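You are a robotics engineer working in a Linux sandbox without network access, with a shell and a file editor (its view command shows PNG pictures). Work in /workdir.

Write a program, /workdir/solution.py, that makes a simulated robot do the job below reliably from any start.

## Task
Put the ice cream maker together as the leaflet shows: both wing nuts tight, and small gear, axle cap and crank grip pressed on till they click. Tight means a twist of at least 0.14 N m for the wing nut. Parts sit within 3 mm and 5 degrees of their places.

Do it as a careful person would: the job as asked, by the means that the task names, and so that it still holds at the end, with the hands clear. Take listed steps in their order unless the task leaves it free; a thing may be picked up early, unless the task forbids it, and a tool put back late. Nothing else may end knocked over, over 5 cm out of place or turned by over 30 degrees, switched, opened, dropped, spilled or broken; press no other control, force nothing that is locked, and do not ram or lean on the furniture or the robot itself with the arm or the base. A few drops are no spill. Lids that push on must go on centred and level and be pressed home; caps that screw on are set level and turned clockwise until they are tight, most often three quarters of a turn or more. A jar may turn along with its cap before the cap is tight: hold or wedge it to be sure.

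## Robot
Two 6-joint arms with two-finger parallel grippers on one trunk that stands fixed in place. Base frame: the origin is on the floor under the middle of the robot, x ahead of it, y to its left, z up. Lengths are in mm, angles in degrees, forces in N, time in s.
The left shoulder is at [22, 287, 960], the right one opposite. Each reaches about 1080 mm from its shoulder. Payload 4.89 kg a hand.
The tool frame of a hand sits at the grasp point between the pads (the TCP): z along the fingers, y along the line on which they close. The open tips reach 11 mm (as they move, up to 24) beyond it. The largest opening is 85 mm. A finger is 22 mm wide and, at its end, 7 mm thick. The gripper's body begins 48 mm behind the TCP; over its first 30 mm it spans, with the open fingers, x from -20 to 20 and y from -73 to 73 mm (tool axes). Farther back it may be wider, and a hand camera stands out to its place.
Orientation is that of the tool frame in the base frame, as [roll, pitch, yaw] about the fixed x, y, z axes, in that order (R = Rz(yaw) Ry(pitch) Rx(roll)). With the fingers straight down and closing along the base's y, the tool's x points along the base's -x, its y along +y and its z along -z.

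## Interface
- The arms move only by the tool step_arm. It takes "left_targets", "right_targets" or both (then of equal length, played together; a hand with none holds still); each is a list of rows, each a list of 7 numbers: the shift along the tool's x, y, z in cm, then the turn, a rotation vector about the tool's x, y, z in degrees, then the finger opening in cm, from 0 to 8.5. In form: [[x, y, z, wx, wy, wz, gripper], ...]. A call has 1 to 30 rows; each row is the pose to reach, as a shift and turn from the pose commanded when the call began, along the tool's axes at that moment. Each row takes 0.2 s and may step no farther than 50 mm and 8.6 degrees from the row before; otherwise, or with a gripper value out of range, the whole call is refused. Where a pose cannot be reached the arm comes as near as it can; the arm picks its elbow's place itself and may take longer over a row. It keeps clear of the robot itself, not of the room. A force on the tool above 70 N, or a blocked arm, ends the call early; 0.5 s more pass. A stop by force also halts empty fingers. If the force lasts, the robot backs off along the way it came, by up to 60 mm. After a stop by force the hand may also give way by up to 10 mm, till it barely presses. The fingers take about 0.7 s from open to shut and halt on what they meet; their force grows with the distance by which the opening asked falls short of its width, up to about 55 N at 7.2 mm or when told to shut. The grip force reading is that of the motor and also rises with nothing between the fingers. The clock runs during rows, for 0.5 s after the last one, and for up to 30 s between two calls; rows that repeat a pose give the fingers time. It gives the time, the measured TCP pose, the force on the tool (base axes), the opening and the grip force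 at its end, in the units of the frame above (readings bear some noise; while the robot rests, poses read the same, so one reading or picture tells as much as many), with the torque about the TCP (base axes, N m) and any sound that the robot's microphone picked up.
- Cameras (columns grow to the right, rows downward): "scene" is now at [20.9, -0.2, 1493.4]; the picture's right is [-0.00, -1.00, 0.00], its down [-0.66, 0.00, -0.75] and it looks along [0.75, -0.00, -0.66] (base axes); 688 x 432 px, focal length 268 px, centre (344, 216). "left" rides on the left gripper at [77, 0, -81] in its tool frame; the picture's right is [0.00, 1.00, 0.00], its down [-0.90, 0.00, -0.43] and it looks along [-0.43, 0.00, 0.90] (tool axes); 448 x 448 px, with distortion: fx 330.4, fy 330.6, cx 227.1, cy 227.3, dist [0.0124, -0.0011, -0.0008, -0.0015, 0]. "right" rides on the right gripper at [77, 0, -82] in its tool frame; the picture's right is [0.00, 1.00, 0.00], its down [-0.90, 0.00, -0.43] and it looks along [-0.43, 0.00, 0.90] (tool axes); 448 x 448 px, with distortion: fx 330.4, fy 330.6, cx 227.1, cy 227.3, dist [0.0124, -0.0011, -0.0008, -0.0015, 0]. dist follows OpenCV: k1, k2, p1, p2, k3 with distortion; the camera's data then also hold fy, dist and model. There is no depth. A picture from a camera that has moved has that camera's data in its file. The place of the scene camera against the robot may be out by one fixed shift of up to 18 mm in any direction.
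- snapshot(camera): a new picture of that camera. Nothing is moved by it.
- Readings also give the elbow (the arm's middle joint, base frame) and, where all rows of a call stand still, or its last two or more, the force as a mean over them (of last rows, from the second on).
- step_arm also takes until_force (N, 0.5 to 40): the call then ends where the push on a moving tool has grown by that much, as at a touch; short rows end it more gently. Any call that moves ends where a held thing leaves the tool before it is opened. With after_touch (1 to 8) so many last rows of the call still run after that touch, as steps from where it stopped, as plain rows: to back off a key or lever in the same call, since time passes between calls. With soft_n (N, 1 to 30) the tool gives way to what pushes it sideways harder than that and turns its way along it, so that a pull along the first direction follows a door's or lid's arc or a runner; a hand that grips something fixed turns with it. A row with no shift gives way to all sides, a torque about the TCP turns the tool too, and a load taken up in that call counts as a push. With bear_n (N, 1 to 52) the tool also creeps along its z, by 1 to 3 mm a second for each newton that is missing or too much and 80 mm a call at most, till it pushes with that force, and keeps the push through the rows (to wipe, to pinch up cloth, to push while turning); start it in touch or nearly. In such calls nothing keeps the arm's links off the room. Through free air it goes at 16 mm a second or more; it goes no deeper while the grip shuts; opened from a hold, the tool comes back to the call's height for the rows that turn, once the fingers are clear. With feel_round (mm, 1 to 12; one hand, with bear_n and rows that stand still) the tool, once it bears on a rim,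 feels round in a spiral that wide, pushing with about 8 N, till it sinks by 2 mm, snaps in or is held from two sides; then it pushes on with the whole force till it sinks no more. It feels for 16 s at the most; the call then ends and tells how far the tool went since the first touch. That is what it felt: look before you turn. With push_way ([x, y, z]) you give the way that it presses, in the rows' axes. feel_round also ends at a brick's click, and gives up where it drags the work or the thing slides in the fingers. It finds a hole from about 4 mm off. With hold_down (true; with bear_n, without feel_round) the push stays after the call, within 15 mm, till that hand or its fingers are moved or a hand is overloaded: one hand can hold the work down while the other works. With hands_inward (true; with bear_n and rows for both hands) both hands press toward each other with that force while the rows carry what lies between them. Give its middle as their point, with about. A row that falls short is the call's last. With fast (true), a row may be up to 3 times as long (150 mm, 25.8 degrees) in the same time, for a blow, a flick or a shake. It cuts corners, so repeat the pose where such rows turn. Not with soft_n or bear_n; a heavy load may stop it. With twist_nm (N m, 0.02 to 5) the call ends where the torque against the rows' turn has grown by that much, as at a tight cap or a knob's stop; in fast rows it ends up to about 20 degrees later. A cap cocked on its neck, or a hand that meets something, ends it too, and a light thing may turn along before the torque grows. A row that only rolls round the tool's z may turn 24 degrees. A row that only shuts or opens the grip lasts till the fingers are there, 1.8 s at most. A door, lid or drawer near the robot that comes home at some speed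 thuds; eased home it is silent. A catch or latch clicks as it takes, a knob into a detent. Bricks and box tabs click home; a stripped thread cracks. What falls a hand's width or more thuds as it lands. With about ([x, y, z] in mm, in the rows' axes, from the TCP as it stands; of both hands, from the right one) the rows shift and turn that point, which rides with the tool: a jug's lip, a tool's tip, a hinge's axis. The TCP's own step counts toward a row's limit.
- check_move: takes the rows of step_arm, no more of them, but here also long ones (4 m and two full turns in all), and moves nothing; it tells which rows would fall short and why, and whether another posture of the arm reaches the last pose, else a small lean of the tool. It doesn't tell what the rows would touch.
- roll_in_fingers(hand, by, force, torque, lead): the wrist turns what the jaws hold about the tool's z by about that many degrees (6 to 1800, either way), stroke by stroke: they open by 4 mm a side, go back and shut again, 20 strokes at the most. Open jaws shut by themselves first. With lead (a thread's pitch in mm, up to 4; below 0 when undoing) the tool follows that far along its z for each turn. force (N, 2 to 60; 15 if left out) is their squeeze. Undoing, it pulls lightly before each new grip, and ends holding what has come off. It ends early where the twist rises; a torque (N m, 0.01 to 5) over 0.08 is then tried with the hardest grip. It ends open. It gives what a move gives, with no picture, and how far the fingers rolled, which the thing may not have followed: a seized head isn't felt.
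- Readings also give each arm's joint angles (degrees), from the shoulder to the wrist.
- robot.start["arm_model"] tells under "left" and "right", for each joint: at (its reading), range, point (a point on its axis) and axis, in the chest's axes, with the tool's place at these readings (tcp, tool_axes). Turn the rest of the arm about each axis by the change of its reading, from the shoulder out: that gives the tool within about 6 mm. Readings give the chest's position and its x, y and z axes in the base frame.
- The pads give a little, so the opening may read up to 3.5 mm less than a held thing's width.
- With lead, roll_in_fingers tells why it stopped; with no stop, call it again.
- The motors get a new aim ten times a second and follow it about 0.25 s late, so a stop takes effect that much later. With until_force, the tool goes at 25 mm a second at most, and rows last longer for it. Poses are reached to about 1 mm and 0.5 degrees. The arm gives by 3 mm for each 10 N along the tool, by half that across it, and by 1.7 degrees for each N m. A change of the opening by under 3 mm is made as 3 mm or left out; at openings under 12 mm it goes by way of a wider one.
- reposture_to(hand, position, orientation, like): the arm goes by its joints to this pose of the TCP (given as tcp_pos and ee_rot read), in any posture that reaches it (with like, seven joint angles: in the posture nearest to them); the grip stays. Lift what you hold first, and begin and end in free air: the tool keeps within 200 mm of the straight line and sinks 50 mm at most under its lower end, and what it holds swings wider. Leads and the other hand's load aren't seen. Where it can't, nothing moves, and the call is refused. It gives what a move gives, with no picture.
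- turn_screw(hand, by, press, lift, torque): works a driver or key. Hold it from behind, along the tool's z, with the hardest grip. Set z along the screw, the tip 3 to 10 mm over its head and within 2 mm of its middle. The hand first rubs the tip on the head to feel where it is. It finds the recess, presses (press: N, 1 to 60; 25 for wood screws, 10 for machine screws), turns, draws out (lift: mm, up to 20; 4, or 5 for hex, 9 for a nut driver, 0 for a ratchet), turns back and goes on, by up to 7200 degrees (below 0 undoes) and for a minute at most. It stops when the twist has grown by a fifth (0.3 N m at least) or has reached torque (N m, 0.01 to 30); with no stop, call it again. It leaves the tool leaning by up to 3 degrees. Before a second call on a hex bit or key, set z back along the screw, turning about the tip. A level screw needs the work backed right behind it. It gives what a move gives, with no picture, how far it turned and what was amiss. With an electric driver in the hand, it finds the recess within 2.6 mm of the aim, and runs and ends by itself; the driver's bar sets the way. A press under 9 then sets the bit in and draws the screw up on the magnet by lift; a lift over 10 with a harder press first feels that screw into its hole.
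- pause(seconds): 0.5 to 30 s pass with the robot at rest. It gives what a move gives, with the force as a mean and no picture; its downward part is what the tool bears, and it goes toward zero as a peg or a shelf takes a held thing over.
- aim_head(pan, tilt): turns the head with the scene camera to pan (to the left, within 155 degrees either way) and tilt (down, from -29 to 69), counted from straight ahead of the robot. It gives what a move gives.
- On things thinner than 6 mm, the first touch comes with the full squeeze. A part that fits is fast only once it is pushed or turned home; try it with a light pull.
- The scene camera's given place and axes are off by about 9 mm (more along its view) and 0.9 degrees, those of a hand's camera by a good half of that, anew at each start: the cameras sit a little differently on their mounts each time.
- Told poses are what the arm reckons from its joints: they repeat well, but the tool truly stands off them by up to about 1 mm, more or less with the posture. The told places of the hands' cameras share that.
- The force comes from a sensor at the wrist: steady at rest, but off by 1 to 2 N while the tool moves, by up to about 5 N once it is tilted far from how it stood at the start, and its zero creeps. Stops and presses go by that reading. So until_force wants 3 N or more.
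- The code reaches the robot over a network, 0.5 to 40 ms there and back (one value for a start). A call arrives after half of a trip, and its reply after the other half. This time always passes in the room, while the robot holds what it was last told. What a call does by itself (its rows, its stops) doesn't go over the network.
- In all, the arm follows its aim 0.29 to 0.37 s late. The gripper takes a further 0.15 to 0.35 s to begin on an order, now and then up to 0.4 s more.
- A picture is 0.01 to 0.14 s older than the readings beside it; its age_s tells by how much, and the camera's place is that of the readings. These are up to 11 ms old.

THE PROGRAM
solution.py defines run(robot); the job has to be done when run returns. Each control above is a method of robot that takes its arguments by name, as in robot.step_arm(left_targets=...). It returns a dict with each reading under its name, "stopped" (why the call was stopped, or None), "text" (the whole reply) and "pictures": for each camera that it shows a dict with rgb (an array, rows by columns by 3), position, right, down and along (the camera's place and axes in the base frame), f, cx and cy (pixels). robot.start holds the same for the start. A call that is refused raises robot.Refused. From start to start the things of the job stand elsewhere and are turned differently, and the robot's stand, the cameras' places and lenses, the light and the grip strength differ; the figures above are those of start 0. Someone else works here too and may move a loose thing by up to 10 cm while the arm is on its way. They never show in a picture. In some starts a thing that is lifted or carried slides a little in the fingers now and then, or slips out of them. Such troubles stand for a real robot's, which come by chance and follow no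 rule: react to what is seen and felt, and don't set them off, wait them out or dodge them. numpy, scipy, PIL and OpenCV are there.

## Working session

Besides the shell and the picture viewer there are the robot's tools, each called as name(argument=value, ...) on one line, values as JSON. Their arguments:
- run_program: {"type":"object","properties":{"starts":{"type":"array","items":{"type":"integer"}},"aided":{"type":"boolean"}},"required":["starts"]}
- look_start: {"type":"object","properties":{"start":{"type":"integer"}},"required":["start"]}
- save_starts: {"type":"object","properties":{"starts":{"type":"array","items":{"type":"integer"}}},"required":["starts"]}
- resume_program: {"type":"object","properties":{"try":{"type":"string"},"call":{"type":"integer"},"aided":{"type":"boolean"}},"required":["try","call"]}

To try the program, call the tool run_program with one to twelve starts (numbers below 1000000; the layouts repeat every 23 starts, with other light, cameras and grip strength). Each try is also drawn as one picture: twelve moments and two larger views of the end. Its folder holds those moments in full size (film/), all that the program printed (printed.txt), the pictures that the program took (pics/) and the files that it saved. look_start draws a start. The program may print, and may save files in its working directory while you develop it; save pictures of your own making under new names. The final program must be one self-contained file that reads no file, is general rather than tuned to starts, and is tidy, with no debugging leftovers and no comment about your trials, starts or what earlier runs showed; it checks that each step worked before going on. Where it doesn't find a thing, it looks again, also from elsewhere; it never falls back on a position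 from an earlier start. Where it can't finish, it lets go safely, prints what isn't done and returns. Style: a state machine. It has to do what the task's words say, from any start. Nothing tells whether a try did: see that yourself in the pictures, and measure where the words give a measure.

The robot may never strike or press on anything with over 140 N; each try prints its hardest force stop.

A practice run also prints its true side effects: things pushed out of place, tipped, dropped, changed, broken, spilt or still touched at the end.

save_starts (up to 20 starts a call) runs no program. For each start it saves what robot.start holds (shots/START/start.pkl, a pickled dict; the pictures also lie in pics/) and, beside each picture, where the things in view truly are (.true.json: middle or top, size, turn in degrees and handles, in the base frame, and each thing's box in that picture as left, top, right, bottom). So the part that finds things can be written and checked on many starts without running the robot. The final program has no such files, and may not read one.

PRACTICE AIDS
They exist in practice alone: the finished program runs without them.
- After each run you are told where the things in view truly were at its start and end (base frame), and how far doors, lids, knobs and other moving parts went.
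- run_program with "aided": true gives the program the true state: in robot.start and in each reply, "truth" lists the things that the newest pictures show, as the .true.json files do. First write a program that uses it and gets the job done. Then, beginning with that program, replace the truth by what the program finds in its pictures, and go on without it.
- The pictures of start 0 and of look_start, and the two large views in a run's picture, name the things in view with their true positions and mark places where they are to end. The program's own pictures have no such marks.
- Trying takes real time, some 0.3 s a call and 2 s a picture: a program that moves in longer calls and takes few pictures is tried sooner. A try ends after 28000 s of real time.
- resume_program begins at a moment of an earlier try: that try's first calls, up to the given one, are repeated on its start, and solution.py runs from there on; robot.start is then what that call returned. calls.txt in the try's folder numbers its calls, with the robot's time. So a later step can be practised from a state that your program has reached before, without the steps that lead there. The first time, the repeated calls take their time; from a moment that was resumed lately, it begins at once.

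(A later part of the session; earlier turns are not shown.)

```bash
cd /workdir && cat src/30_vision.py
```

```text
# ---------------------------------------------------------------- pictures and outline fitting

def told_pose(picture):
    left, _, right = np.linalg.svd(np.c_[picture['right'], picture['down'], picture['along']])
    return frame(picture['position'], left @ right)


def look_up(image, pixels):
    return cv2.remap(image, pixels.astype(np.float32), None, cv2.INTER_LINEAR)


class View:
    """A picture with its camera's pose; blockers are (shape, pose) pairs that may hide things."""

    def __init__(self, picture, pose, tool=None, hand=()):
        self.picture, self.pose, self.tool, self.hand, self.blockers = picture, pose, tool, list(hand), list(hand)
        self.rgb, self.colours = np.asarray(picture['rgb'], np.float32), None
        self.focal = np.array([picture['f'], picture.get('fy', picture['f'])], float)
        self.centre = np.array([picture['cx'], picture['cy']], float)
        self.lens = np.array(picture.get('dist', np.zeros(5)), float)
        self.size = np.array(self.rgb.shape[1::-1])
        self.smooth = cv2.GaussianBlur(self.rgb, (0, 0), 0.6)
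        level = self.smooth.mean(axis=2, keepdims=True) + 40
        dx, dy = (cv2.Scharr(self.smooth, -1, *order) / (32 * level) for order in ((1, 0), (0, 1)))
        lines = np.stack([dot(dx, dx), dot(dx, dy), dot(dy, dy)], -1)
        self.lines = cv2.GaussianBlur(lines / (lines[..., :1] + lines[..., 2:] + 0.05 ** 2), (0, 0), 0.8)

    @property
    def eye(self):
        return self.pose[:3, 3]

    def project(self, points):
        """Pixels and depths of points in the base frame."""
        local = (np.asarray(points, float) - self.eye) @ self.pose[:3, :3]
        depth = np.maximum(local[..., 2], 1.0)
        x, y = local[..., 0] / depth, local[..., 1] / depth
        k1, k2, p1, p2, _ = self.lens
        near = x * x + y * y < 2
        r2 = near * (x * x + y * y)
        gain = 1 + r2 * (k1 + k2 * r2)
        u = x * gain + near * (2 * p1 * x * y + p2 * (r2 + 2 * x * x))
        v = y * gain + near * (2 * p2 * x * y + p1 * (r2 + 2 * y * y))
        return np.stack([u, v], -1) * self.focal + self.centre, depth

    def rays(self, pixels):
        """Directions through pixels, in the camera's axes."""
        matrix = np.array([[self.focal[0], 0, self.centre[0]], [0, self.focal[1], self.centre[1]], [0, 0, 1]])
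        flat = cv2.undistortPoints(np.asarray(pixels, float).reshape(-1, 1, 2), matrix, self.lens)[:, 0]
        return np.c_[flat, np.ones(len(flat))]

    def on_level(self, pixels, height):
        """Where the rays through pixels meet a level plane."""
        rays = self.rays(pixels) @ self.pose[:3, :3].T
        return self.eye + rays * ((height - self.eye[2]) / np.minimum(rays[:, 2], -1e-3))[:, None]

    def inside(self, pixels, margin=3):
        return np.all((pixels > margin) & (pixels < self.size - 1 - margin), axis=-1)

    def sample(self, pixels):
        return cv2.remap(self.smooth, pixels.astype(np.float32), None, cv2.INTER_CUBIC,
                         borderMode=cv2.BORDER_REPLICATE)

    def hidden(self, points, things):
        """Which points lie behind a face of the given (shape, pose) pairs."""
        rays = points - self.eye
        length = np.linalg.norm(rays, axis=1)
        rays = rays / length[:, None]
        covered = np.zeros(len(points), bool)
        for shape, pose in things:
            to_middle = apply(pose, shape.middle) - self.eye
            along = np.clip(rays @ to_middle, 0, length)
            close = np.linalg.norm(rays * along[:, None] - to_middle, axis=1) < shape.radius
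            close = np.flatnonzero(close & ~covered)
            if len(close) == 0:
                continue
            eye = apply(inverse(pose), self.eye)
            front = shape.facing(eye)
            a, b, c = shape.vertices[shape.faces[front].T] - eye
            local = rays[close] @ pose[:3, :3]
            ray, face = np.nonzero((local @ np.cross(a, b).T < 0) & (local @ np.cross(b, c).T < 0)
                                   & (local @ np.cross(c, a).T < 0))
            normal = shape.normals[front][face]
            reach = np.einsum('ij,ij->i', normal, a[face]) / np.einsum('ij,ij->i', normal, local[ray])
            covered[close[ray[reach < length[close[ray]] - 0.4]]] = True
        return covered

    def outline(self, shape, pose, count=160):
        """Points on the lines that a shape would show: places, pixels, normals in the picture."""
        front = shape.facing(apply(inverse(pose), self.eye))[shape.sides]
        lines = shape.edges[(front[:, 0] != front[:, 1]) | (shape.sharp & front[:, 0])]
        ends = apply(pose, shape.vertices)[lines]
        pixels, _ = self.project(ends)
        step = pixels[:, 1] - pixels[:, 0]
        length = np.clip(np.linalg.norm(step, axis=1), 1e-6, 500)
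        total = np.cumsum(length)
        count = int(min(count, total[-1] / 1.5)) + 1
        spot = (np.arange(count) + 0.5) * total[-1] / count
        line = np.searchsorted(total, spot)
        share = 1 - (total[line] - spot) / length[line]
        points = ends[line, 0] + share[:, None] * (ends[line, 1] - ends[line, 0])
        pixels, depth = self.project(points)
        keep = self.inside(pixels) & (depth > 20)
        keep[keep] = ~self.hidden(points[keep], [(shape, pose)] + self.blockers)
        return points[keep], pixels[keep], unit(step[line[keep]][:, ::-1] * (1, -1))

    def edge_profile(self, pixels, normals, reach):
        """Offsets along the normals, and how strongly a line runs across each offset."""
        offsets = np.arange(-2 * reach - 1, 2 * reach + 2) / 2
        spots = pixels[:, None] + offsets[:, None] * normals[:, None]
        side = normals[:, None, ::-1] * (0.8, -0.8)
        one, other = self.sample(spots + side), self.sample(spots - side)
        mean = (one + other) / 2
        across = np.linalg.norm(mean[:, 2:] - mean[:, :-2], axis=2)
        lengthwise = np.linalg.norm(one - other, axis=2)[:, 1:-1] / 1.6
        return offsets[1:-1], np.maximum(across - lengthwise, 0) / (mean[:, 1:-1].mean(axis=2) + 40)

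    def edges_near(self, pixels, normals, reach):
        """For each outline point, the offset of the likeliest edge and its trust from 0 to 1."""
        offsets, strength = self.edge_profile(pixels, normals, reach)
        before, here, after = strength[:, :-2], strength[:, 1:-1], strength[:, 2:]
        trust = (here >= before) * (here >= after) * here ** 2 / (here ** 2 + 0.07 ** 2)
        best = np.argmax(trust * here ** 0.3 * np.exp(-(offsets[1:-1] / reach) ** 2), axis=1)
        before, here, after, trust = (a[np.arange(len(best)), best] for a in (before, here, after, trust))
        nudge = 0.25 * (after - before) / np.maximum(2 * here - before - after, 1e-6)
        return offsets[1:-1][best] + np.clip(nudge, -0.25, 0.25), trust

    def gradient(self, points, normals):
        """How far each point's pixel goes along its normal for a shift of the point."""
        local = (points - self.eye) @ self.pose[:3, :3]
        slope = np.c_[normals, -np.einsum('ij,ij->i', normals, local[:, :2]) / local[:, 2]]
        return slope * (self.focal[0] / local[:, 2:]) @ self.pose[:3, :3].T


def nudged(pose, numbers, about):
    """A pose after a shift and a turn about a point, given as six numbers."""
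    return shifted(turned(pose, Rotation.from_rotvec(numbers[3:], degrees=True).as_matrix(), about), numbers[:3])


def sightings(view, shape, pose, reach, count):
    """Outline points, their offsets to the nearest edges, these edges' weights and the slopes."""
    points, pixels, normals = view.outline(shape, pose, count)
    if len(points) < 4:
        return np.zeros((0, 3)), np.zeros(0), np.zeros(0), np.zeros((0, 3))
    offsets, trust = view.edges_near(pixels, normals, reach)
    return points, offsets, trust * min(2, 80 / len(points)), view.gradient(points, normals)


def slopes(points, gradient, about):
    return np.c_[gradient, np.radians(np.cross(points - about, gradient))]


def robust_step(matrix, offsets, weights, stiffness, so_far, reach):
    """The least-squares step that heeds the edges that agree, against a spring to the first guess."""
    step = np.zeros(matrix.shape[1])
    for scale in np.geomspace(reach, reach / 4, 6):
        heed = weights / (1 + ((offsets - matrix @ step) / scale) ** 2)
        step = np.linalg.solve(matrix.T @ (matrix * heed[:, None]) + stiffness,
                               matrix.T @ (heed * offsets) - stiffness @ so_far)
    return step


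def fit(shape, pose, views, play, reaches=(4, 3, 2, 2), count=160, axes=np.eye(3), pivot=None):
    """Fits a pose to the edges in views; play is how far a pivot may shift along axes and turn about them."""
    basis = np.kron(np.eye(2), axes)
    stiffness, moved = basis @ np.diag(np.array(play, float) ** -2) @ basis.T, np.zeros(6)
    for reach in reaches:
        about = apply(pose, shape.middle if pivot is None else pivot)
        seen = [sightings(view, shape, pose, reach, count) for view in views]
        points, offsets, weights, gradient = map(np.concatenate, zip(*seen))
        step = robust_step(slopes(points, gradient, about), offsets, weights, stiffness, moved, reach)
        pose, moved = nudged(pose, step, about), moved + step
    return pose


def agreement(shape, pose, views):
    """The share of a shape's lines that lie on edges in the views."""
    hits, count = 0.0, 12
    for view in views:
        points, pixels, normals = view.outline(shape, pose, 400)
        if len(points) > 3:
            offsets, trust = view.edges_near(pixels, normals, 2)
            hits, count = hits + trust @ np.exp(-offsets ** 2), count + len(points)
    return hits / count


def slide(shape, pose, views, shifts, count=60):
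    """How well a shape's lines meet edges after each of many small shifts."""
    total, seen = np.zeros(len(shifts)), 8
    for view in views:
        points, pixels, normals = view.outline(shape, pose, count)
        if len(points) < 4:
            continue
        xx, xy, yy = np.moveaxis(look_up(view.lines, view.project(points[:, None] + shifts)[0]), -1, 0)
        nx, ny = normals.T[..., None]
        total, seen = total + ((xx - yy) * (nx * nx - ny * ny) + 4 * xy * nx * ny).sum(axis=0), seen + len(points)
    return total / seen


def track(shape, pose, views, play, shifts, turned_poses=(), doubts=(0.06, 0.06), **how):
    """Refits a pose, and gives its agreement; one that is shifted or turned far must be better by doubts."""
    slid = [(slide(shape, start, views, shifts), start) for start in (pose, *turned_poses)]
    fits = [(fit(shape, pose, views, play, count=240, **how), 0)]
    for scores, start in sorted(slid, key=lambda pair: -pair[0].max())[:3]:
        far = fit(shape, shifted(start, shifts[np.argmax(scores)]), views, np.multiply(play, 3), count=240, **how)
        fits.append((far, doubts[start is not pose]))
    rated = [(agreement(shape, one, views), doubt, one) for one, doubt in fits]
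    log('    track', np.array([r[:2] for r in rated]).T.round(2).tolist()) if doubts[0] > 0.1 else 0  #DEV
    score, _, pose = max(rated, key=lambda rating: rating[0] - rating[1])
    return score, pose


def spun(pose, axis, angles, about):
    return [turned(pose, turn(axis, angle), about) for angle in angles]


def lattice(reach, step):
    """Shifts in a grid; reach holds the extents along x, y and z."""
    ticks = [np.arange(-(extent // step), extent // step + 1) * step for extent in reach]
    return np.stack(np.meshgrid(*ticks), -1).reshape(-1, 3).astype(float)


def calibrate(views):
    """How a camera truly sits against its told pose, from the open fingers in its pictures."""
    mounts = np.array([inverse(view.tool) @ told_pose(view.picture) for view in views])
    mount = frame(mounts[:, :3, 3].mean(axis=0), Rotation.from_matrix(mounts[:, :3, :3]).mean().as_matrix())
    still = View(dict(views[0].picture, rgb=16 * np.mean([np.sqrt(view.rgb) for view in views], axis=0)), mount)
    shifts = lattice((14, 14, 14), 1) * (1, 1, 2) @ mount[:3, :3].T
    scores = np.concatenate([slide(PADS, np.eye(4), [still], some, 100) for some in np.array_split(shifts, 8)])
    fits = []
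    for roll, along in itertools.product((-0.8, 0, 0.8), (-4, -2, 0, 2, 4)):
        pads = turned(frame(shifts[np.argmax(scores)] + (0, 0, along)), turn(mount[:3, 2], roll), PADS.middle)
        for reach in (8, 6, 4, 3, 2):
            still.blockers = [(PAD_BACKS, pads)]
            pads = fit(PADS, pads, [still], (8, 8, 8, 0.7, 0.7, 0.7), (reach, reach), count=400)
        fits.append((agreement(PADS, pads, [still]), pads))
    score, pads = max(fits, key=first)
    correction = inverse(mount) @ inverse(pads) @ mount
    log('calibrate', correction[:3, 3].round(1), rotvec(correction[:3, :3]).round(2), np.sort([f[0] for f in fits]).round(2))  #DEV
    return correction, score
```

```bash
cd /workdir && cat src/40_finding.py
```

```text
# ---------------------------------------------------------------- finding things

BOARD_TOP, CELL = 759.0, 2.0
FOUND, SEEN, GLIMPSED = 0.5, 0.28, 0.2
PLAY = {'dasher': (1, 4), 'nut': (1, 10), 'gear': (0.05, 5), 'wheel': (0.3, 2), 'grip': (1, 1)}  # lean, spin


class Relief:
    """The heights of the table and of what stands on it, on a grid about the board."""

    def __init__(self, corner, heights):
        self.corner, self.heights = corner, heights

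    def cells(self, points):
        cells = np.rint((np.asarray(points)[..., :2] - self.corner) / CELL).astype(int)
        return tuple(np.clip(cells[..., k], 0, self.heights.shape[k] - 1) for k in (0, 1))

    def under(self, points):
        return self.heights[self.cells(points)]

    def with_points(self, *clouds):
        heights = self.heights.copy()
        for points in clouds:
            np.maximum.at(heights, self.cells(points), points[:, 2].astype(np.float32))
        return Relief(self.corner, heights)

    def grown(self, margin):
        disc = cv2.getStructuringElement(cv2.MORPH_ELLIPSE, (2 * round(margin / CELL) + 1,) * 2)
        return Relief(self.corner, cv2.dilate(self.heights, disc))


def bare_ground(board):
    """The relief of the table with the board and its holders."""
    table = np.full((int(800 / CELL), int(1400 / CELL)), board[2, 3] - BOARD_HEIGHT, np.float32)
    return Relief(board[:2, 3] - (400, 700), table).with_points(apply(board, lattice((149, 419, 0), 1)),
                                                                apply(board, HOLDERS.skin()))


def spot_board(view):
    """Roughly where the board's middle lies in a head picture, and how much of the mat shows there."""
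    x, y = np.meshgrid(np.arange(400, 1250, 10.0), np.arange(-800, 800, 10.0), indexing='ij')
    ground = np.stack([x, y, np.full(x.shape, BOARD_TOP)], -1)
    colours = np.maximum(view.sample(view.project(ground)[0]), 0) + 10
    red, green, blue = np.moveaxis(np.log(colours / (view.rgb.mean((0, 1)) + 10)), -1, 0)
    mat = ((green - red > 0.05) & (green - blue < 0.2)).astype(np.float32)
    inner, outer = (cv2.boxFilter(mat, -1, size, normalize=False) for size in ((83, 29), (91, 37)))
    best = np.unravel_index(np.argmax(2 * inner - outer), mat.shape)
    return ground[best], inner[best] / (83 * 29)


def sort_colours(view, board):
    """For each known colour, how likely each pixel has it; the mat in the picture sets the balance."""
    logs = np.log(view.smooth + 8)
    pixels = view.project(apply(board, lattice((130, 400, 0), 10)))[0]
    samples = look_up(logs, pixels[None])[0, view.inside(pixels)]
    green = samples[:, 1] - samples[:, 0] - abs(samples[:, 1] - samples[:, 2] - 0.15) / 2
    if len(samples) > 30:
        samples = samples[(green > np.percentile(green, 80) - 0.1) & (green < np.percentile(green, 80) + 0.05)]
        logs = logs - np.median(samples, axis=0)
    else:
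        logs = logs - np.median(logs, axis=(0, 1)) + COLOURS['wood'][0] @ np.array([[1, 0, 0], [0, 0, 1], [1, 1, 1]])
    tones = (logs @ np.array([[1, 0, 0], [-1, -1, 1], [0, 1, 0]])).astype(np.float32)
    odds = {name: (1 + np.sum(((tones - np.float32(middle)) / np.float32(spread)) ** 2, axis=-1) / 5) ** -4
            / np.float32(np.prod(spread)) for name, (middle, spread) in COLOURS.items()}
    total = sum(odds.values()) + 0.2
    return {name: (255 * chance / total).astype(np.uint8) for name, chance in odds.items()}


def likeness(view, kind):
    return sum(view.colours[name].astype(np.float32) for name in kind.colours) / 255


def in_sight(view, points):
    seen = view.inside(view.project(points)[0])
    seen[seen] = ~view.hidden(points[seen], view.blockers)
    return seen


def cover(kind, pose, views, shifts):
    """How much of a part would show its colours after each of many small shifts."""
    points = apply(pose, kind.shape.middle + 0.88 * (kind.shape.skin(36) - kind.shape.middle))
    total, seen = np.zeros(len(shifts)), 10
    for view in views:
        shown = points[in_sight(view, points)]
        if len(shown):
            pixels = view.project(shown[:, None] + shifts)[0]
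            total = total + sum(look_up(view.colours[name], pixels).sum(axis=0) for name in kind.colours) / 255
            seen += len(shown)
    return total / seen


def hints(kind, views, ground, relief, centre, reach, count):
    """The spots about a centre that look most like a kind of part."""
    x, y = np.meshgrid(*(middle + np.arange(-r, r, CELL) for middle, r in zip(centre, reach)), indexing='ij')
    grid = np.stack([x, y, 0 * x], -1)
    grid[..., 2] = cv2.blur(ground.under(grid), (5, 5)) + kind.level
    colour, corners, seen = np.zeros((3, *x.shape), np.float32)
    for view in views:
        pixels, coarse = view.project(grid)[0], grid[::4, ::4]
        sight = in_sight(view, coarse.reshape(-1, 3)).reshape(coarse.shape[:2]).repeat(4, 0).repeat(4, 1)
        sight = sight[:len(x), :len(x[0])] * view.inside(pixels)
        xx, xy, yy = np.moveaxis(cv2.GaussianBlur(view.lines, (0, 0), 6), -1, 0)
        corners += sight * look_up(np.minimum(xx + yy - np.hypot(xx - yy, 2 * xy), 0.2), pixels)
        colour += sight * look_up(likeness(view, kind), pixels)
        seen += sight
    free = cv2.dilate(relief.under(grid) - ground.under(grid), np.ones((5, 5))) < 1
    colour, corners, size = colour / (seen + 0.3), corners / (seen + 0.3), kind.shape.radius / CELL
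    inner, outer = (cv2.GaussianBlur(colour, (0, 0), share * size) for share in (0.45, 1.2))
    score = (inner - 0.7 * outer) * cv2.GaussianBlur(corners * free, (0, 0), 0.45 * size) * free
    spots, least = [], 0.15 * score.max()
    while len(spots) < count and score.max() > least:
        spots.append(grid[np.unravel_index(np.argmax(score), score.shape)])
        score[np.linalg.norm(grid - spots[-1], axis=-1) < 1.1 * kind.shape.radius] = 0
    return spots


def headings(kind, rest, step):
    """A rest of a kind of part under all headings that look different."""
    period = kind.period if abs(rest[2, 2]) > 0.99 else 360
    return [turn(UP, yaw) @ rest for yaw in np.linspace(0, period, max(round(period / step), 1), endpoint=False)]


def resting(shape, rotation, spot, level):
    """The pose of a turned shape with its middle over a spot and its lowest point on a level."""
    middle = rotation @ shape.skin(200).mean(axis=0)
    return frame((spot[0] - middle[0], spot[1] - middle[1], level - (shape.vertices @ rotation[2]).min()), rotation)


def facing_views(views, spot, count):
    """The nearest views that show a spot."""
    shown = [view for view in views if in_sight(view, spot + lattice((8, 8, 0), 8)).mean() > 0.4]
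    return sorted(shown, key=lambda view: np.linalg.norm(view.eye - spot))[:count]


def merit(kind, pose, views):
    return agreement(kind.shape, pose, views) + 0.4 * cover(kind, pose, views, np.zeros((1, 3)))[0]


def even_level(shape, pose, ground):
    """The height of the ground under a part if that is even enough for it to lie flat, else None."""
    skin = apply(pose, shape.skin(300))
    middle = skin.mean(axis=0)
    level = ground.under(middle + 1.1 * (skin - middle)).max()
    foot = skin[skin[:, 2] < skin[:, 2].min() + 3]
    support = middle + 0.4 * (foot - middle) if np.linalg.norm(foot.mean(axis=0)[:2] - middle[:2]) < 3 else skin
    return level if ground.under(support).min() > level - 1 else None


def settle_on(kind, pose, views, ground):
    """Fits a loose part's pose to the edges, and gives its merit; on even ground it keeps to its rest."""
    shape = kind.shape
    level, reaches = even_level(shape, pose, ground), (8, 6, 4, 3, 2, 2) if shape.radius > 60 else (5, 4, 3, 2, 2)
    if level is None:
        pose = fit(shape, pose, views, (6, 6, 4, *[500 / shape.radius] * 3), reaches[:2] + reaches)
    else:
        turns = (0.2, 0.2, 10) if abs(pose[2, 2]) > 0.99 else (10, 1, 10)
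        pose = shifted(pose, UP * (level - apply(pose, shape.vertices)[:, 2].min()))
        pose = fit(shape, pose, views, (6, 6, 0.2, *turns), reaches, axes=turn(UP, heading(pose[:3, 2])))
    return merit(kind, pose, views), pose


def match(kind, spot, views, ground):
    """The merit and the pose of the best fit of a kind of part near a spot."""
    shape = kind.shape
    around = lattice((shape.radius, shape.radius, 0), CELL) * 0.8
    heights = ground.under(spot + around)
    low, rise = heights.min(), min(np.ptp(heights), 17)
    slope = np.linalg.lstsq(around, np.minimum(heights - low, rise), rcond=None)[0]
    leans = [np.eye(3)] + [swing(UP, UP - 1.3 * slope)] * bool(np.linalg.norm(slope) > 0.05)
    reach = np.clip(0.4 * shape.radius, 6, 30)
    shifts = np.vstack([lattice((reach, reach, 0), max(reach / 9, 1.2)) + UP * lift
                        for lift in np.linspace(0, rise, int(rise / 3) + 1)])
    guesses = []
    for rest, lean in itertools.product(kind.rests, leans):
        tries = []
        for rotation in headings(kind, rest, np.clip(240 / shape.radius, 4, 15)):
            pose = resting(shape, lean @ rotation, spot, low)
            scores = slide(shape, pose, views, shifts) + 0.5 * cover(kind, pose, views, shifts)
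            tries.append((scores.max(), shifted(pose, shifts[np.argmax(scores)])))
        guesses += [pose for _, pose in sorted(tries, key=first, reverse=True)[:2 + 4 // len(kind.rests)]]
    best = max((settle_on(kind, pose, views, ground) for pose in guesses), key=first)
    if kind.period == 360:
        twins = [best[1] @ frame(rotation=turn(UP, angle)) for angle in (64, 116, 180, 244, 296)]
        best = max([best, *(settle_on(kind, pose, views, ground) for pose in twins)], key=first)
    if best[0] < 0.45 or even_level(shape, best[1], ground) is not None:
        return best
    for size in (220, 150):
        jolts = [turned(best[1], turn((*axis, spin), size / shape.radius), apply(best[1], shape.middle))
                 for axis, spin in zip(circle(1, 8), (0.4, -0.4) * 4)]
        best = max([best, *(settle_on(kind, pose, views, ground) for pose in jolts)], key=first)
    return best


def find_board(views, rough):
    shifts = lattice((70, 50, 0), 2)
    scores = np.concatenate([slide(BOARD, rough, views, some, 80) for some in np.array_split(shifts, 4)])
    return fit(BOARD, shifted(rough, shifts[np.argmax(scores)]), views, (5, 5, 0.3, 0.02, 0.02, 2), count=300)


class Thing:
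    """A part: its pose if known, its pose in the tool's frame while held, its step once built in."""

    def __init__(self, kind):
        self.kind, self.shape, self.skin = kind, kind.shape, kind.shape.skin()
        self.pose, self.held, self.last_seen, self.failed_grasps = None, None, None, []
        self.step, self.fast, self.fallen = None, False, False

    def lose(self, spot):
        """Notes that the part has got away at a spot; from now on it may lie anyhow and on anything."""
        self.kind = self.kind._replace(rests=[*self.kind.rests, *self.kind.tumbles], tumbles=[])
        self.pose, self.held, self.step, self.last_seen, self.fallen = None, None, None, spot, True

    @property
    def middle(self):
        return apply(self.pose, self.shape.middle)


class Scene:
    """What is known of the table: the board and the things on it."""

    def __init__(self, board):
        self.board, self.ground = board, bare_ground(board)
        self.things = [Thing(kind) for kind in [*KINDS.values(), KINDS['nut']]]
        self.tub = self.things[0]

    def others(self, *but):
        return [thing for thing in self.things if thing.pose is not None and thing not in but]

    def relief(self, *but):
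        return self.ground.with_points(*[apply(thing.pose, thing.skin) for thing in self.others(*but)])

    def prepare(self, views, *but):
        """Sorts the views' colours and tells them what may hide the given things."""
        for view in views:
            view.colours = view.colours or sort_colours(view, self.board)
            view.blockers = [*view.hand, (HOLDERS, self.board), *[(t.shape, t.pose) for t in self.others(*but)]]

    def grounds(self, thing):
        """What a loose part may be lying on."""
        return [self.ground, self.relief(thing)] if thing.fallen else [self.ground]

    def matches(self, thing, views, centre, reach):
        kind = thing.kind
        for ground in self.grounds(thing):
            spots = hints(kind, views, ground, self.relief(), centre, reach, 5 if kind.shape.radius < 30 else 2)
            if kind.name == 'dasher' and not thing.fallen:
                spots.append(apply(self.board, DASHER_STAND) + UP * kind.level)
            for spot in spots:
                if facing := facing_views(views, spot, 4):
                    score, pose = match(kind, spot, facing, ground)
                    if thing.fallen: log('  offer', kind.name, score, agreement(kind.shape, pose, facing), spot.round(), show(pose)); note('offer', facing, [(kind.shape, pose)])  #DEV
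                    if score > FOUND and agreement(kind.shape, pose, facing) > SEEN * thing.fallen:
                        yield score, pose, kind.name

    def search(self, views, centre, reach):
        """Looks for the missing things, large ones first; the best fits have the first choice."""
        for large in (True, False, False):
            self.prepare(views)
            missing = [thing for thing in self.things
                       if thing.pose is None and thing.held is None and (thing.shape.radius > 30) == large]
            samples = {thing.kind.name: thing for thing in sorted(missing, key=lambda thing: thing.fallen)}
            offers = [offer for thing in samples.values() for offer in self.matches(thing, views, centre, reach)]
            for score, pose, name in sorted(offers, key=first, reverse=True):
                middle, hollow = apply(pose, KINDS[name].shape.middle), ('tub', 'can') * samples[name].fallen
                taken = any(np.linalg.norm(t.middle - middle) < 16 for t in self.others() if t.kind.name not in hollow)
                takers = [thing for thing in missing if thing.kind.name == name and thing.pose is None]
                if takers and not taken:
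                    takers[0].pose = pose
                    log('found', name, round(score, 2), describe(takers[0]))  #DEV

    def built(self, name):
        """The tub, or the part of a name that is in the machine; None if it is not."""
        return next((t for t in self.things if t.kind.name == name and (t.step or t is self.tub)), None)

    def refit_machine(self, views, reach=12):
        """Brings the machine's pose up to date, and tells how well it agrees with the views."""
        old, rigid = self.tub.pose, [self.tub, *filter(None, [self.built('bridge')])]
        shape = Shape(*[placed((t.shape.vertices, t.shape.faces), inverse(old) @ t.pose) for t in rigid])
        self.prepare(views, *rigid)
        start = frame((*old[:2, 3], self.board[2, 3]), old[:3, :3])
        score, pose = track(shape, start, views, (2, 2, 0.25, 0.02, 0.02, 2), lattice((reach, reach, 0), reach // 40 + 1),
                            spun(start, UP, (-15, -10, -5, 5, 10, 15), start[:3, 3]))
        log('machine', round(score, 2), show(pose)); note('machine', views, [(shape, pose)])  #DEV
        if score > SEEN:
            self.tub.pose = upright(pose)
            for thing in self.things:
                if thing.step:
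                    thing.pose = self.tub.pose @ inverse(old) @ thing.pose
        return score

    def refit_held(self, thing, view):
        """Refits a part in the hand. One picture hardly tells its distance, so a slip is taken to be upright."""
        self.prepare([view])
        old, jaws, pinch = view.tool @ thing.held, view.tool[:3, 1], apply(view.tool, (0, 0, 18))
        across = unit(np.cross(jaws, apply(old, thing.shape.middle) - view.eye))
        away, pivot = np.cross(across, jaws), apply(inverse(old), pinch)
        score, pose = track(thing.shape, old, [view], (0.5, 0.3, 0.02, 0.4, 0.6, 0.6), np.outer(range(-9, 10), across),
                            spun(old, jaws, (-24, -16, -8, 8, 16, 24), pinch), (0.17, 0.3),
                            axes=np.c_[across, jaws, away], pivot=pivot)
        slip, level = apply(pose, pivot) - pinch, away * (1, 1, 0)
        share = np.clip(abs(slip @ across) - 2, 0, 1) * (thing.kind.name != 'can')
        pose = shifted(pose, -share * away * (level @ slip) / (level @ level + 0.05))
        log('held', score, 'slip', slip @ np.c_[across, jaws, away], 'moved', apply(pose, pivot) - pinch, rotvec(pose[:3, :3] @ old[:3, :3].T) @ view.tool[:3, :3], show(pose)); note('held', [view], [(thing.shape, pose)]); truth(thing)  #DEV
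        if score > GLIMPSED:
            thing.held = inverse(view.tool) @ pose
        view.hand.append((thing.shape, pose))
        return score

    def refit_part(self, thing, views):
        """Corrects the pose of a part of the machine that has some play, and gives its agreement."""
        self.prepare(views, thing)
        lean, spin = PLAY.get(thing.kind.name, (0.05, 0.5))
        pose = fit(thing.shape, thing.pose, views, (0.5, 0.5, 0.1, lean, lean, spin), count=300)
        score = agreement(thing.shape, pose, views)
        log('  base', thing.kind.name, score, show(inverse(self.tub.pose) @ pose)); note('base', views, [(thing.shape, pose)])  #DEV
        if score > SEEN:
            thing.pose = pose
        return score
```

```bash
cd /workdir && cat src/55_arms.py src/60_space.py
```

```text
# ---------------------------------------------------------------- the arms

UPPER_ARM, FOREARM, WRIST_SIDE, WRIST_LINK, HAND = 425.0, 392.0, 134.0, 100.0, 242.0
DOWNWARD = np.diag([-1.0, 1.0, -1.0])
WIDE_OPEN = 85.0
GIVE = np.array([0.15, 0.15, 0.3])  # mm for each N, along the tool's axes


def tool_axes(azimuth, lean):
    """Fingers that lean from straight down toward an azimuth, the camera behind them."""
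    return turn(UP, azimuth) @ turn((0, 1, 0), -lean) @ DOWNWARD


def blend(start, end, share):
    spin = Rotation.from_rotvec(share * rotvec(start[:3, :3].T @ end[:3, :3]), degrees=True)
    return frame(start[:3, 3] + share * (end[:3, 3] - start[:3, 3]), start[:3, :3] @ spin.as_matrix())


def gap(one, other):
    """The distance and the angle between two poses."""
    return (np.linalg.norm(one[:3, 3] - other[:3, 3]), np.linalg.norm(rotvec(one[:3, :3].T @ other[:3, :3])))


class Link:
    """The connection to the robot, with its newest readings and the sounds that it has heard."""

    def __init__(self, robot):
        self.robot, self.readings, self.sounds = robot, robot.start, []

    def step(self, **arguments):
        self.readings = self.robot.step_arm(**arguments)
        self.sounds += [line for line in self.readings['text'].splitlines() if line.startswith('heard')]
        trace(arguments, self.readings)  #DEV
        return self.readings['stopped']

    def heard(self, sound):
        return any(sound in line for line in self.sounds)


class Arm:
    """One arm: its kinematics, its plain moves and its camera; aim is the pose last commanded."""

    def __init__(self, link, name):
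        self.link, self.name = link, name
        start = link.robot.start
        self.base = np.add(start['chest position'], start['arm_model'][name]['point'][0])
        self.side = np.sign(self.base[1])
        self.aim, self.opening = self.pose, min(self.width, WIDE_OPEN)
        self.mount = inverse(self.pose) @ told_pose(start['pictures'][name])
        self.correction = np.eye(4)

    def reading(self, key):
        return np.array(self.link.readings[f'{self.name}_{key}'], float)

    @property
    def pose(self):
        return frame(self.reading('tcp_pos'), Rotation.from_euler('xyz', self.reading('ee_rot'), True).as_matrix())

    @property
    def width(self):
        return float(self.reading('width'))

    def solve(self, poses):
        """Joint angles for tool poses (NaN out of reach), and the middles of the two wrist housings."""
        x, z, hub = poses[..., :3, 0], poses[..., :3, 2], poses[..., :3, 3] - HAND * poses[..., :3, 2] - self.base
        radius = np.maximum(np.hypot(hub[..., 0], hub[..., 1]), WRIST_SIDE)
        azimuth = np.arctan2(hub[..., 1], hub[..., 0]) + self.side * np.arcsin(WRIST_SIDE / radius)
        out = np.stack([np.cos(azimuth), np.sin(azimuth), 0 * azimuth], -1)
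        across = np.cross(UP, out)
        link = unit(np.cross(z, across))
        wrist = hub - WRIST_LINK * link
        far, high = dot(wrist, out), wrist[..., 2]
        bend = (far ** 2 + high ** 2 - UPPER_ARM ** 2 - FOREARM ** 2) / (2 * UPPER_ARM * FOREARM)
        elbow = np.arccos(np.where(abs(bend) <= 1, bend, np.nan))
        shoulder = np.arctan2(far, high) - np.arctan2(FOREARM * np.sin(elbow), UPPER_ARM + FOREARM * bend)
        angles = [-self.side * azimuth, shoulder, elbow,
                  shoulder + elbow + np.arctan2(link[..., 2], dot(link, out)),
                  np.pi / 2 + self.side * np.arcsin(np.clip(dot(z, across), -1, 1)),
                  self.side * np.arctan2(dot(np.cross(link, x), z), -dot(link, x))]
        housings = np.stack([wrist, wrist + self.side * WRIST_SIDE * across], -2) + self.base
        return np.degrees(np.stack(angles, -1)), housings

    def pose_at(self, angles):
        azimuth, shoulder, elbow, pitch, swivel, roll = np.radians(angles)
        out = np.array([np.cos(azimuth), -self.side * np.sin(azimuth), 0])
        across, rise = np.cross(UP, out), pitch - shoulder - elbow
        link = np.cos(rise) * out + np.sin(rise) * UP
        z = np.sin(swivel) * np.cross(across, link) - self.side * np.cos(swivel) * across
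        x = self.side * np.sin(roll) * np.cross(z, link) - np.cos(roll) * link
        place = (self.base - self.side * WRIST_SIDE * across + WRIST_LINK * link + HAND * z
                 + UPPER_ARM * (np.sin(shoulder) * out + np.cos(shoulder) * UP)
                 + FOREARM * (np.sin(shoulder + elbow) * out + np.cos(shoulder + elbow) * UP))
        return frame(place, np.c_[x, np.cross(z, x), z])

    def strain(self, poses):
        """How awkward poses are for the arm: 0 when easy, infinite when out of reach."""
        _, shoulder, elbow, pitch, swivel, roll = np.moveaxis(self.solve(poses)[0], -1, 0)
        fits = ((elbow > 13) & (elbow < 150) & (shoulder < 100) & (abs(pitch - 105) < 150)
                & (abs(swivel - 90) < 68) & (abs(roll) < 170))
        return np.where(fits, np.maximum(34 - elbow, 0) ** 2 / 300 + (roll / 250) ** 2, np.inf)

    def in_reach(self, pose):
        """A pose, drawn toward the shoulder as far as it takes to reach it."""
        inward = unit((self.base - pose[:3, 3]) * (1, 1, 0))
        poses = np.array([shifted(pose, inward * distance) for distance in range(0, 200, 3)])
        return poses[np.argmax(self.solve(poses)[0][:, 2] > 11)]

    def follow(self, poses, **options):
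        """Runs through poses, a row each, and tells why it was stopped, if it was."""
        while poses:
            count = 1
            while count < min(len(poses), 30) and gap(self.aim, poses[count])[1] < 135:
                count += 1
            steps = [inverse(self.aim) @ pose for pose in poses[:count]]
            stopped = self.rows([[*step[:3, 3], *rotvec(step[:3, :3])] for step in steps], **options)
            if stopped:
                return stopped
            poses = poses[count:]
        return None

    def rows(self, steps, **options):
        """Runs through shifts and turns from the present aim, along the tool's axes."""
        targets = np.c_[steps, np.full(len(steps), self.opening)] / (10, 10, 10, 1, 1, 1, 10)
        stopped = self.link.step(**{f'{self.name}_targets': targets.tolist()}, **options)
        reached = not stopped and 'out of reach' not in self.link.readings['text']
        self.aim = self.aim @ nudged(np.eye(4), steps[-1], np.zeros(3)) if reached else self.pose
        return stopped

    def line(self, start, end, pace=45.0):
        distance, angle = gap(start, end)
        count = int(max(distance / pace, angle / 7.8)) + 1
        return [blend(start, end, (k + 1) / count) for k in range(count)]

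    def arc(self, start, end):
        """The poses along the way by the joints; none where an end is out of reach."""
        first, last = self.solve(np.array([start, end]))[0]
        if np.isnan(first + last).any():
            return None
        fine = [self.pose_at(angles) for angles in np.linspace(first, last, 13)]
        effort = np.cumsum([0] + [max(np.divide(gap(a, b), (44, 7.4))) + 1e-6 for a, b in zip(fine, fine[1:])])
        shares = np.interp(np.linspace(0, effort[-1], int(effort[-1]) + 2), effort, np.linspace(0, 1, 13))
        return [self.pose_at(first + share * (last - first)) for share in shares[1:]]

    def move(self, pose, pace=45.0, rest=1, **options):
        return self.follow(self.line(self.aim, pose, pace) + [pose] * rest, **options)

    def shift(self, shift, pace, **options):
        return self.move(self.in_reach(shifted(self.aim, shift)), pace, **options)

    def settle(self, pose):
        """Corrects the last bit of a move; the arm goes in whole millimetres."""
        error = (pose - self.pose)[:3, 3]
        if abs(error).max() > 0.7:
            self.move(shifted(self.aim, error.round()))

    def creep(self, pose, pace, force):
        """Moves till the tool touches, and tells how far it stays short; an early touch is tried again."""
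        for limit in (force, force + 3):
            if not self.move(pose, pace, until_force=limit) or gap(self.pose, pose)[0] < 4:
                break
        return gap(self.pose, pose)[0]

    def peck(self, aside, lift, depth, force):
        """Lifts the tool, steps aside and lowers it till it touches, to a depth under its present place."""
        here = shifted(self.aim, UP * (self.pose - self.aim)[2, 3])
        raised, over, low = (shifted(here, shift) for shift in (UP * lift, aside + UP * lift, aside - UP * depth))
        way = self.line(self.aim, raised, 4) * bool(lift) + self.line(raised, over, 4) * bool(np.any(aside))
        return self.follow(way + self.line(over, low, 2.5) + [low], until_force=force)

    def bear(self, force):
        """Moves by as much as the arm gives when the force on the tool changes by so much."""
        return self.rows([[*(force @ self.pose[:3, :3]) * -GIVE, 0, 0, 0]] * 2)

    def roll(self, angle, pace, **options):
        """Sets the opening, then turns about the fingers' axis."""
        angles = np.linspace(0, angle, int(abs(angle) / pace) + 2)
        return self.rows([[0, 0, 0, 0, 0, roll] for roll in angles], **options)

    def grip(self, opening):
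        self.opening = float(np.clip(opening, 0, WIDE_OPEN))
        self.rows([np.zeros(6)] * 2)

    def photograph(self):
        picture = self.link.robot.snapshot(camera=self.name)['pictures'][self.name]
        picture['n'] = (CALLS[0], self.name, self.width)  #DEV
        return View(picture, told_pose(picture) @ self.correction, self.pose, [(fingers(self.width), self.pose)])

    def watching(self, spot, distance, azimuth, lean):
        """The tool pose from which the camera looks at a spot; lean is that of its line of sight."""
        camera = turn(UP, azimuth) @ turn((0, 1, 0), -lean) @ np.array([[0, 1, 0], [1, 0, 0], [0, 0, -1]])
        return frame(spot - distance * camera[:, 2], camera) @ inverse(self.mount)
# ---------------------------------------------------------------- room for the hands

SPARE, READY, HOUSING = 11.0, 60.0, 64.0


def backed(tools, distance):
    """Tool poses drawn back along the fingers."""
    return tools @ frame((0, 0, -distance))


def finger_points(opening, length=33):
    tip = fingertip(opening)
    return np.array([(x, side * (opening / 2 + y), tip - back) for back in range(0, length, 8) for side in (-1, 1)
                     for x in np.linspace(-11, 11, 5) for y in np.linspace(0, 13 if back else 7, 3)])


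def body_points(opening):
    """Points on the linkage, the body and the camera of a hand."""
    links = [(x, side * y, z) for z in range(-20, -81, -15) for side in (-1, 1) for x in (-20, 0, 20)
             for y in np.linspace(opening / 2 * (z > -48),
                                  np.interp(z, (-65, -20), (62 + 0.13 * opening, opening / 2 + 25)), 4)]
    barrel = [(x, y, z) for z in range(-85, -250, -22) for x, y in circle(39, 12)]
    return np.vstack([links, barrel, lattice((30, 15, 15), 15) + (68, 0, -98)])


def clearance(relief, tools, points):
    """How high points that ride with the tool stay over a relief, for each of many tool poses."""
    gaps = [np.zeros(0)]
    for start in range(0, len(tools), 1000):
        some = tools[start:start + 1000]
        cloud = points @ some[:, :3, :3].transpose(0, 2, 1) + some[:, None, :3, 3]
        gaps.append((cloud[..., 2] - relief.under(cloud)).min(axis=1))
    return np.concatenate(gaps)


class Space:
    """The room that a relief leaves to the hands; the leaflet and all beside the board count as walls."""

    def __init__(self, relief, board):
        x, y = (relief.corner[k] + CELL * np.arange(relief.heights.shape[k]) - board[k, 3] for k in (0, 1))
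        walls = np.maximum(np.minimum(2.5 * (x[:, None] - 215) - BOARD_HEIGHT, 270), np.where(abs(y) > 500, 40, -99))
        self.board = board
        self.relief = Relief(relief.corner, np.maximum(relief.heights, np.float32(board[2, 3] + walls)))
        self.tight, self.near, self.wide, self.roomy, self.far = map(self.relief.grown, (2, 6, 10, 22, 56))
        bare = (abs(self.relief.heights - board[2, 3]) < 1).astype(np.uint8)
        self.room = Relief(relief.corner, CELL * cv2.distanceTransform(bare, cv2.DIST_L2, 5))

    def wrist_gap(self, arm, tools):
        housings = np.nan_to_num(arm.solve(tools)[1])
        return (housings[..., 2] - self.far.under(housings)).min(axis=-1) - HOUSING

    def strain(self, arm, tools, lift):
        """The price for an arm of reaching tool poses from behind, and of rising from them."""
        poses = np.array([tools, backed(tools, READY), tools + (frame(UP * lift) - np.eye(4))])
        return np.where(self.wrist_gap(arm, tools) > 0, arm.strain(poses).max(axis=0), np.inf)

    def crowding(self, tools, width, sink):
        """The price of how near a hand comes to things about tool poses; fingers may touch down sink too early."""
        fingers, body = finger_points(width + SPARE), body_points(width + SPARE)
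        gaps = clearance(self.tight, tools, np.vstack([fingers, finger_points(width, 1)]))
        prices = np.where(gaps > 1 - sink, 0.4 * np.clip(1 - gaps / 2, 0, 1) + 3 * np.maximum(1 - gaps, 0) / sink, np.inf)
        checks = [(self.wide, body, 0, 3, 12), (self.near, fingers, 0, -999, 1), (self.near, fingers, READY / 2, 1, 5),
                  (self.near, fingers, READY, 1, 5), (self.wide, body, READY, 4, 12)]
        for relief, points, back, least, ample in checks:
            alive = np.isfinite(prices)
            gaps = clearance(relief, backed(tools[alive], back), points)
            prices[alive] += np.where(gaps > least, 0.4 * np.clip(1 - gaps / ample, 0, 1), np.inf)
        return prices

    def passable(self, arm, tools, points):
        """Which tool poses leave enough room for free travel."""
        return (clearance(self.roomy, tools, points) > 14) & (self.wrist_gap(arm, tools) > 5)

    def shown(self, spots, eyes):
        """For each eye, the share of the spots that it can see."""
        rays = unit(eyes[:, None] - spots)[:, :, None] * np.arange(14, 220, 3)[:, None] + spots[:, None]
        return np.all(rays[..., 2] > self.relief.under(rays), axis=2).mean(axis=1)

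    def free_spots(self, count):
        """Spots on the mat with room around them, well apart."""
        spots = apply(self.board, lattice((150, 420, 0), 6))
        score, chosen = np.minimum(self.room.under(spots), 85) - abs(spots[:, 1]) / 30, []
        for _ in range(count):
            chosen.append(spots[np.argmax(score)])
            score[np.linalg.norm(spots - chosen[-1], axis=1) < 110] = -np.inf
        return chosen
```

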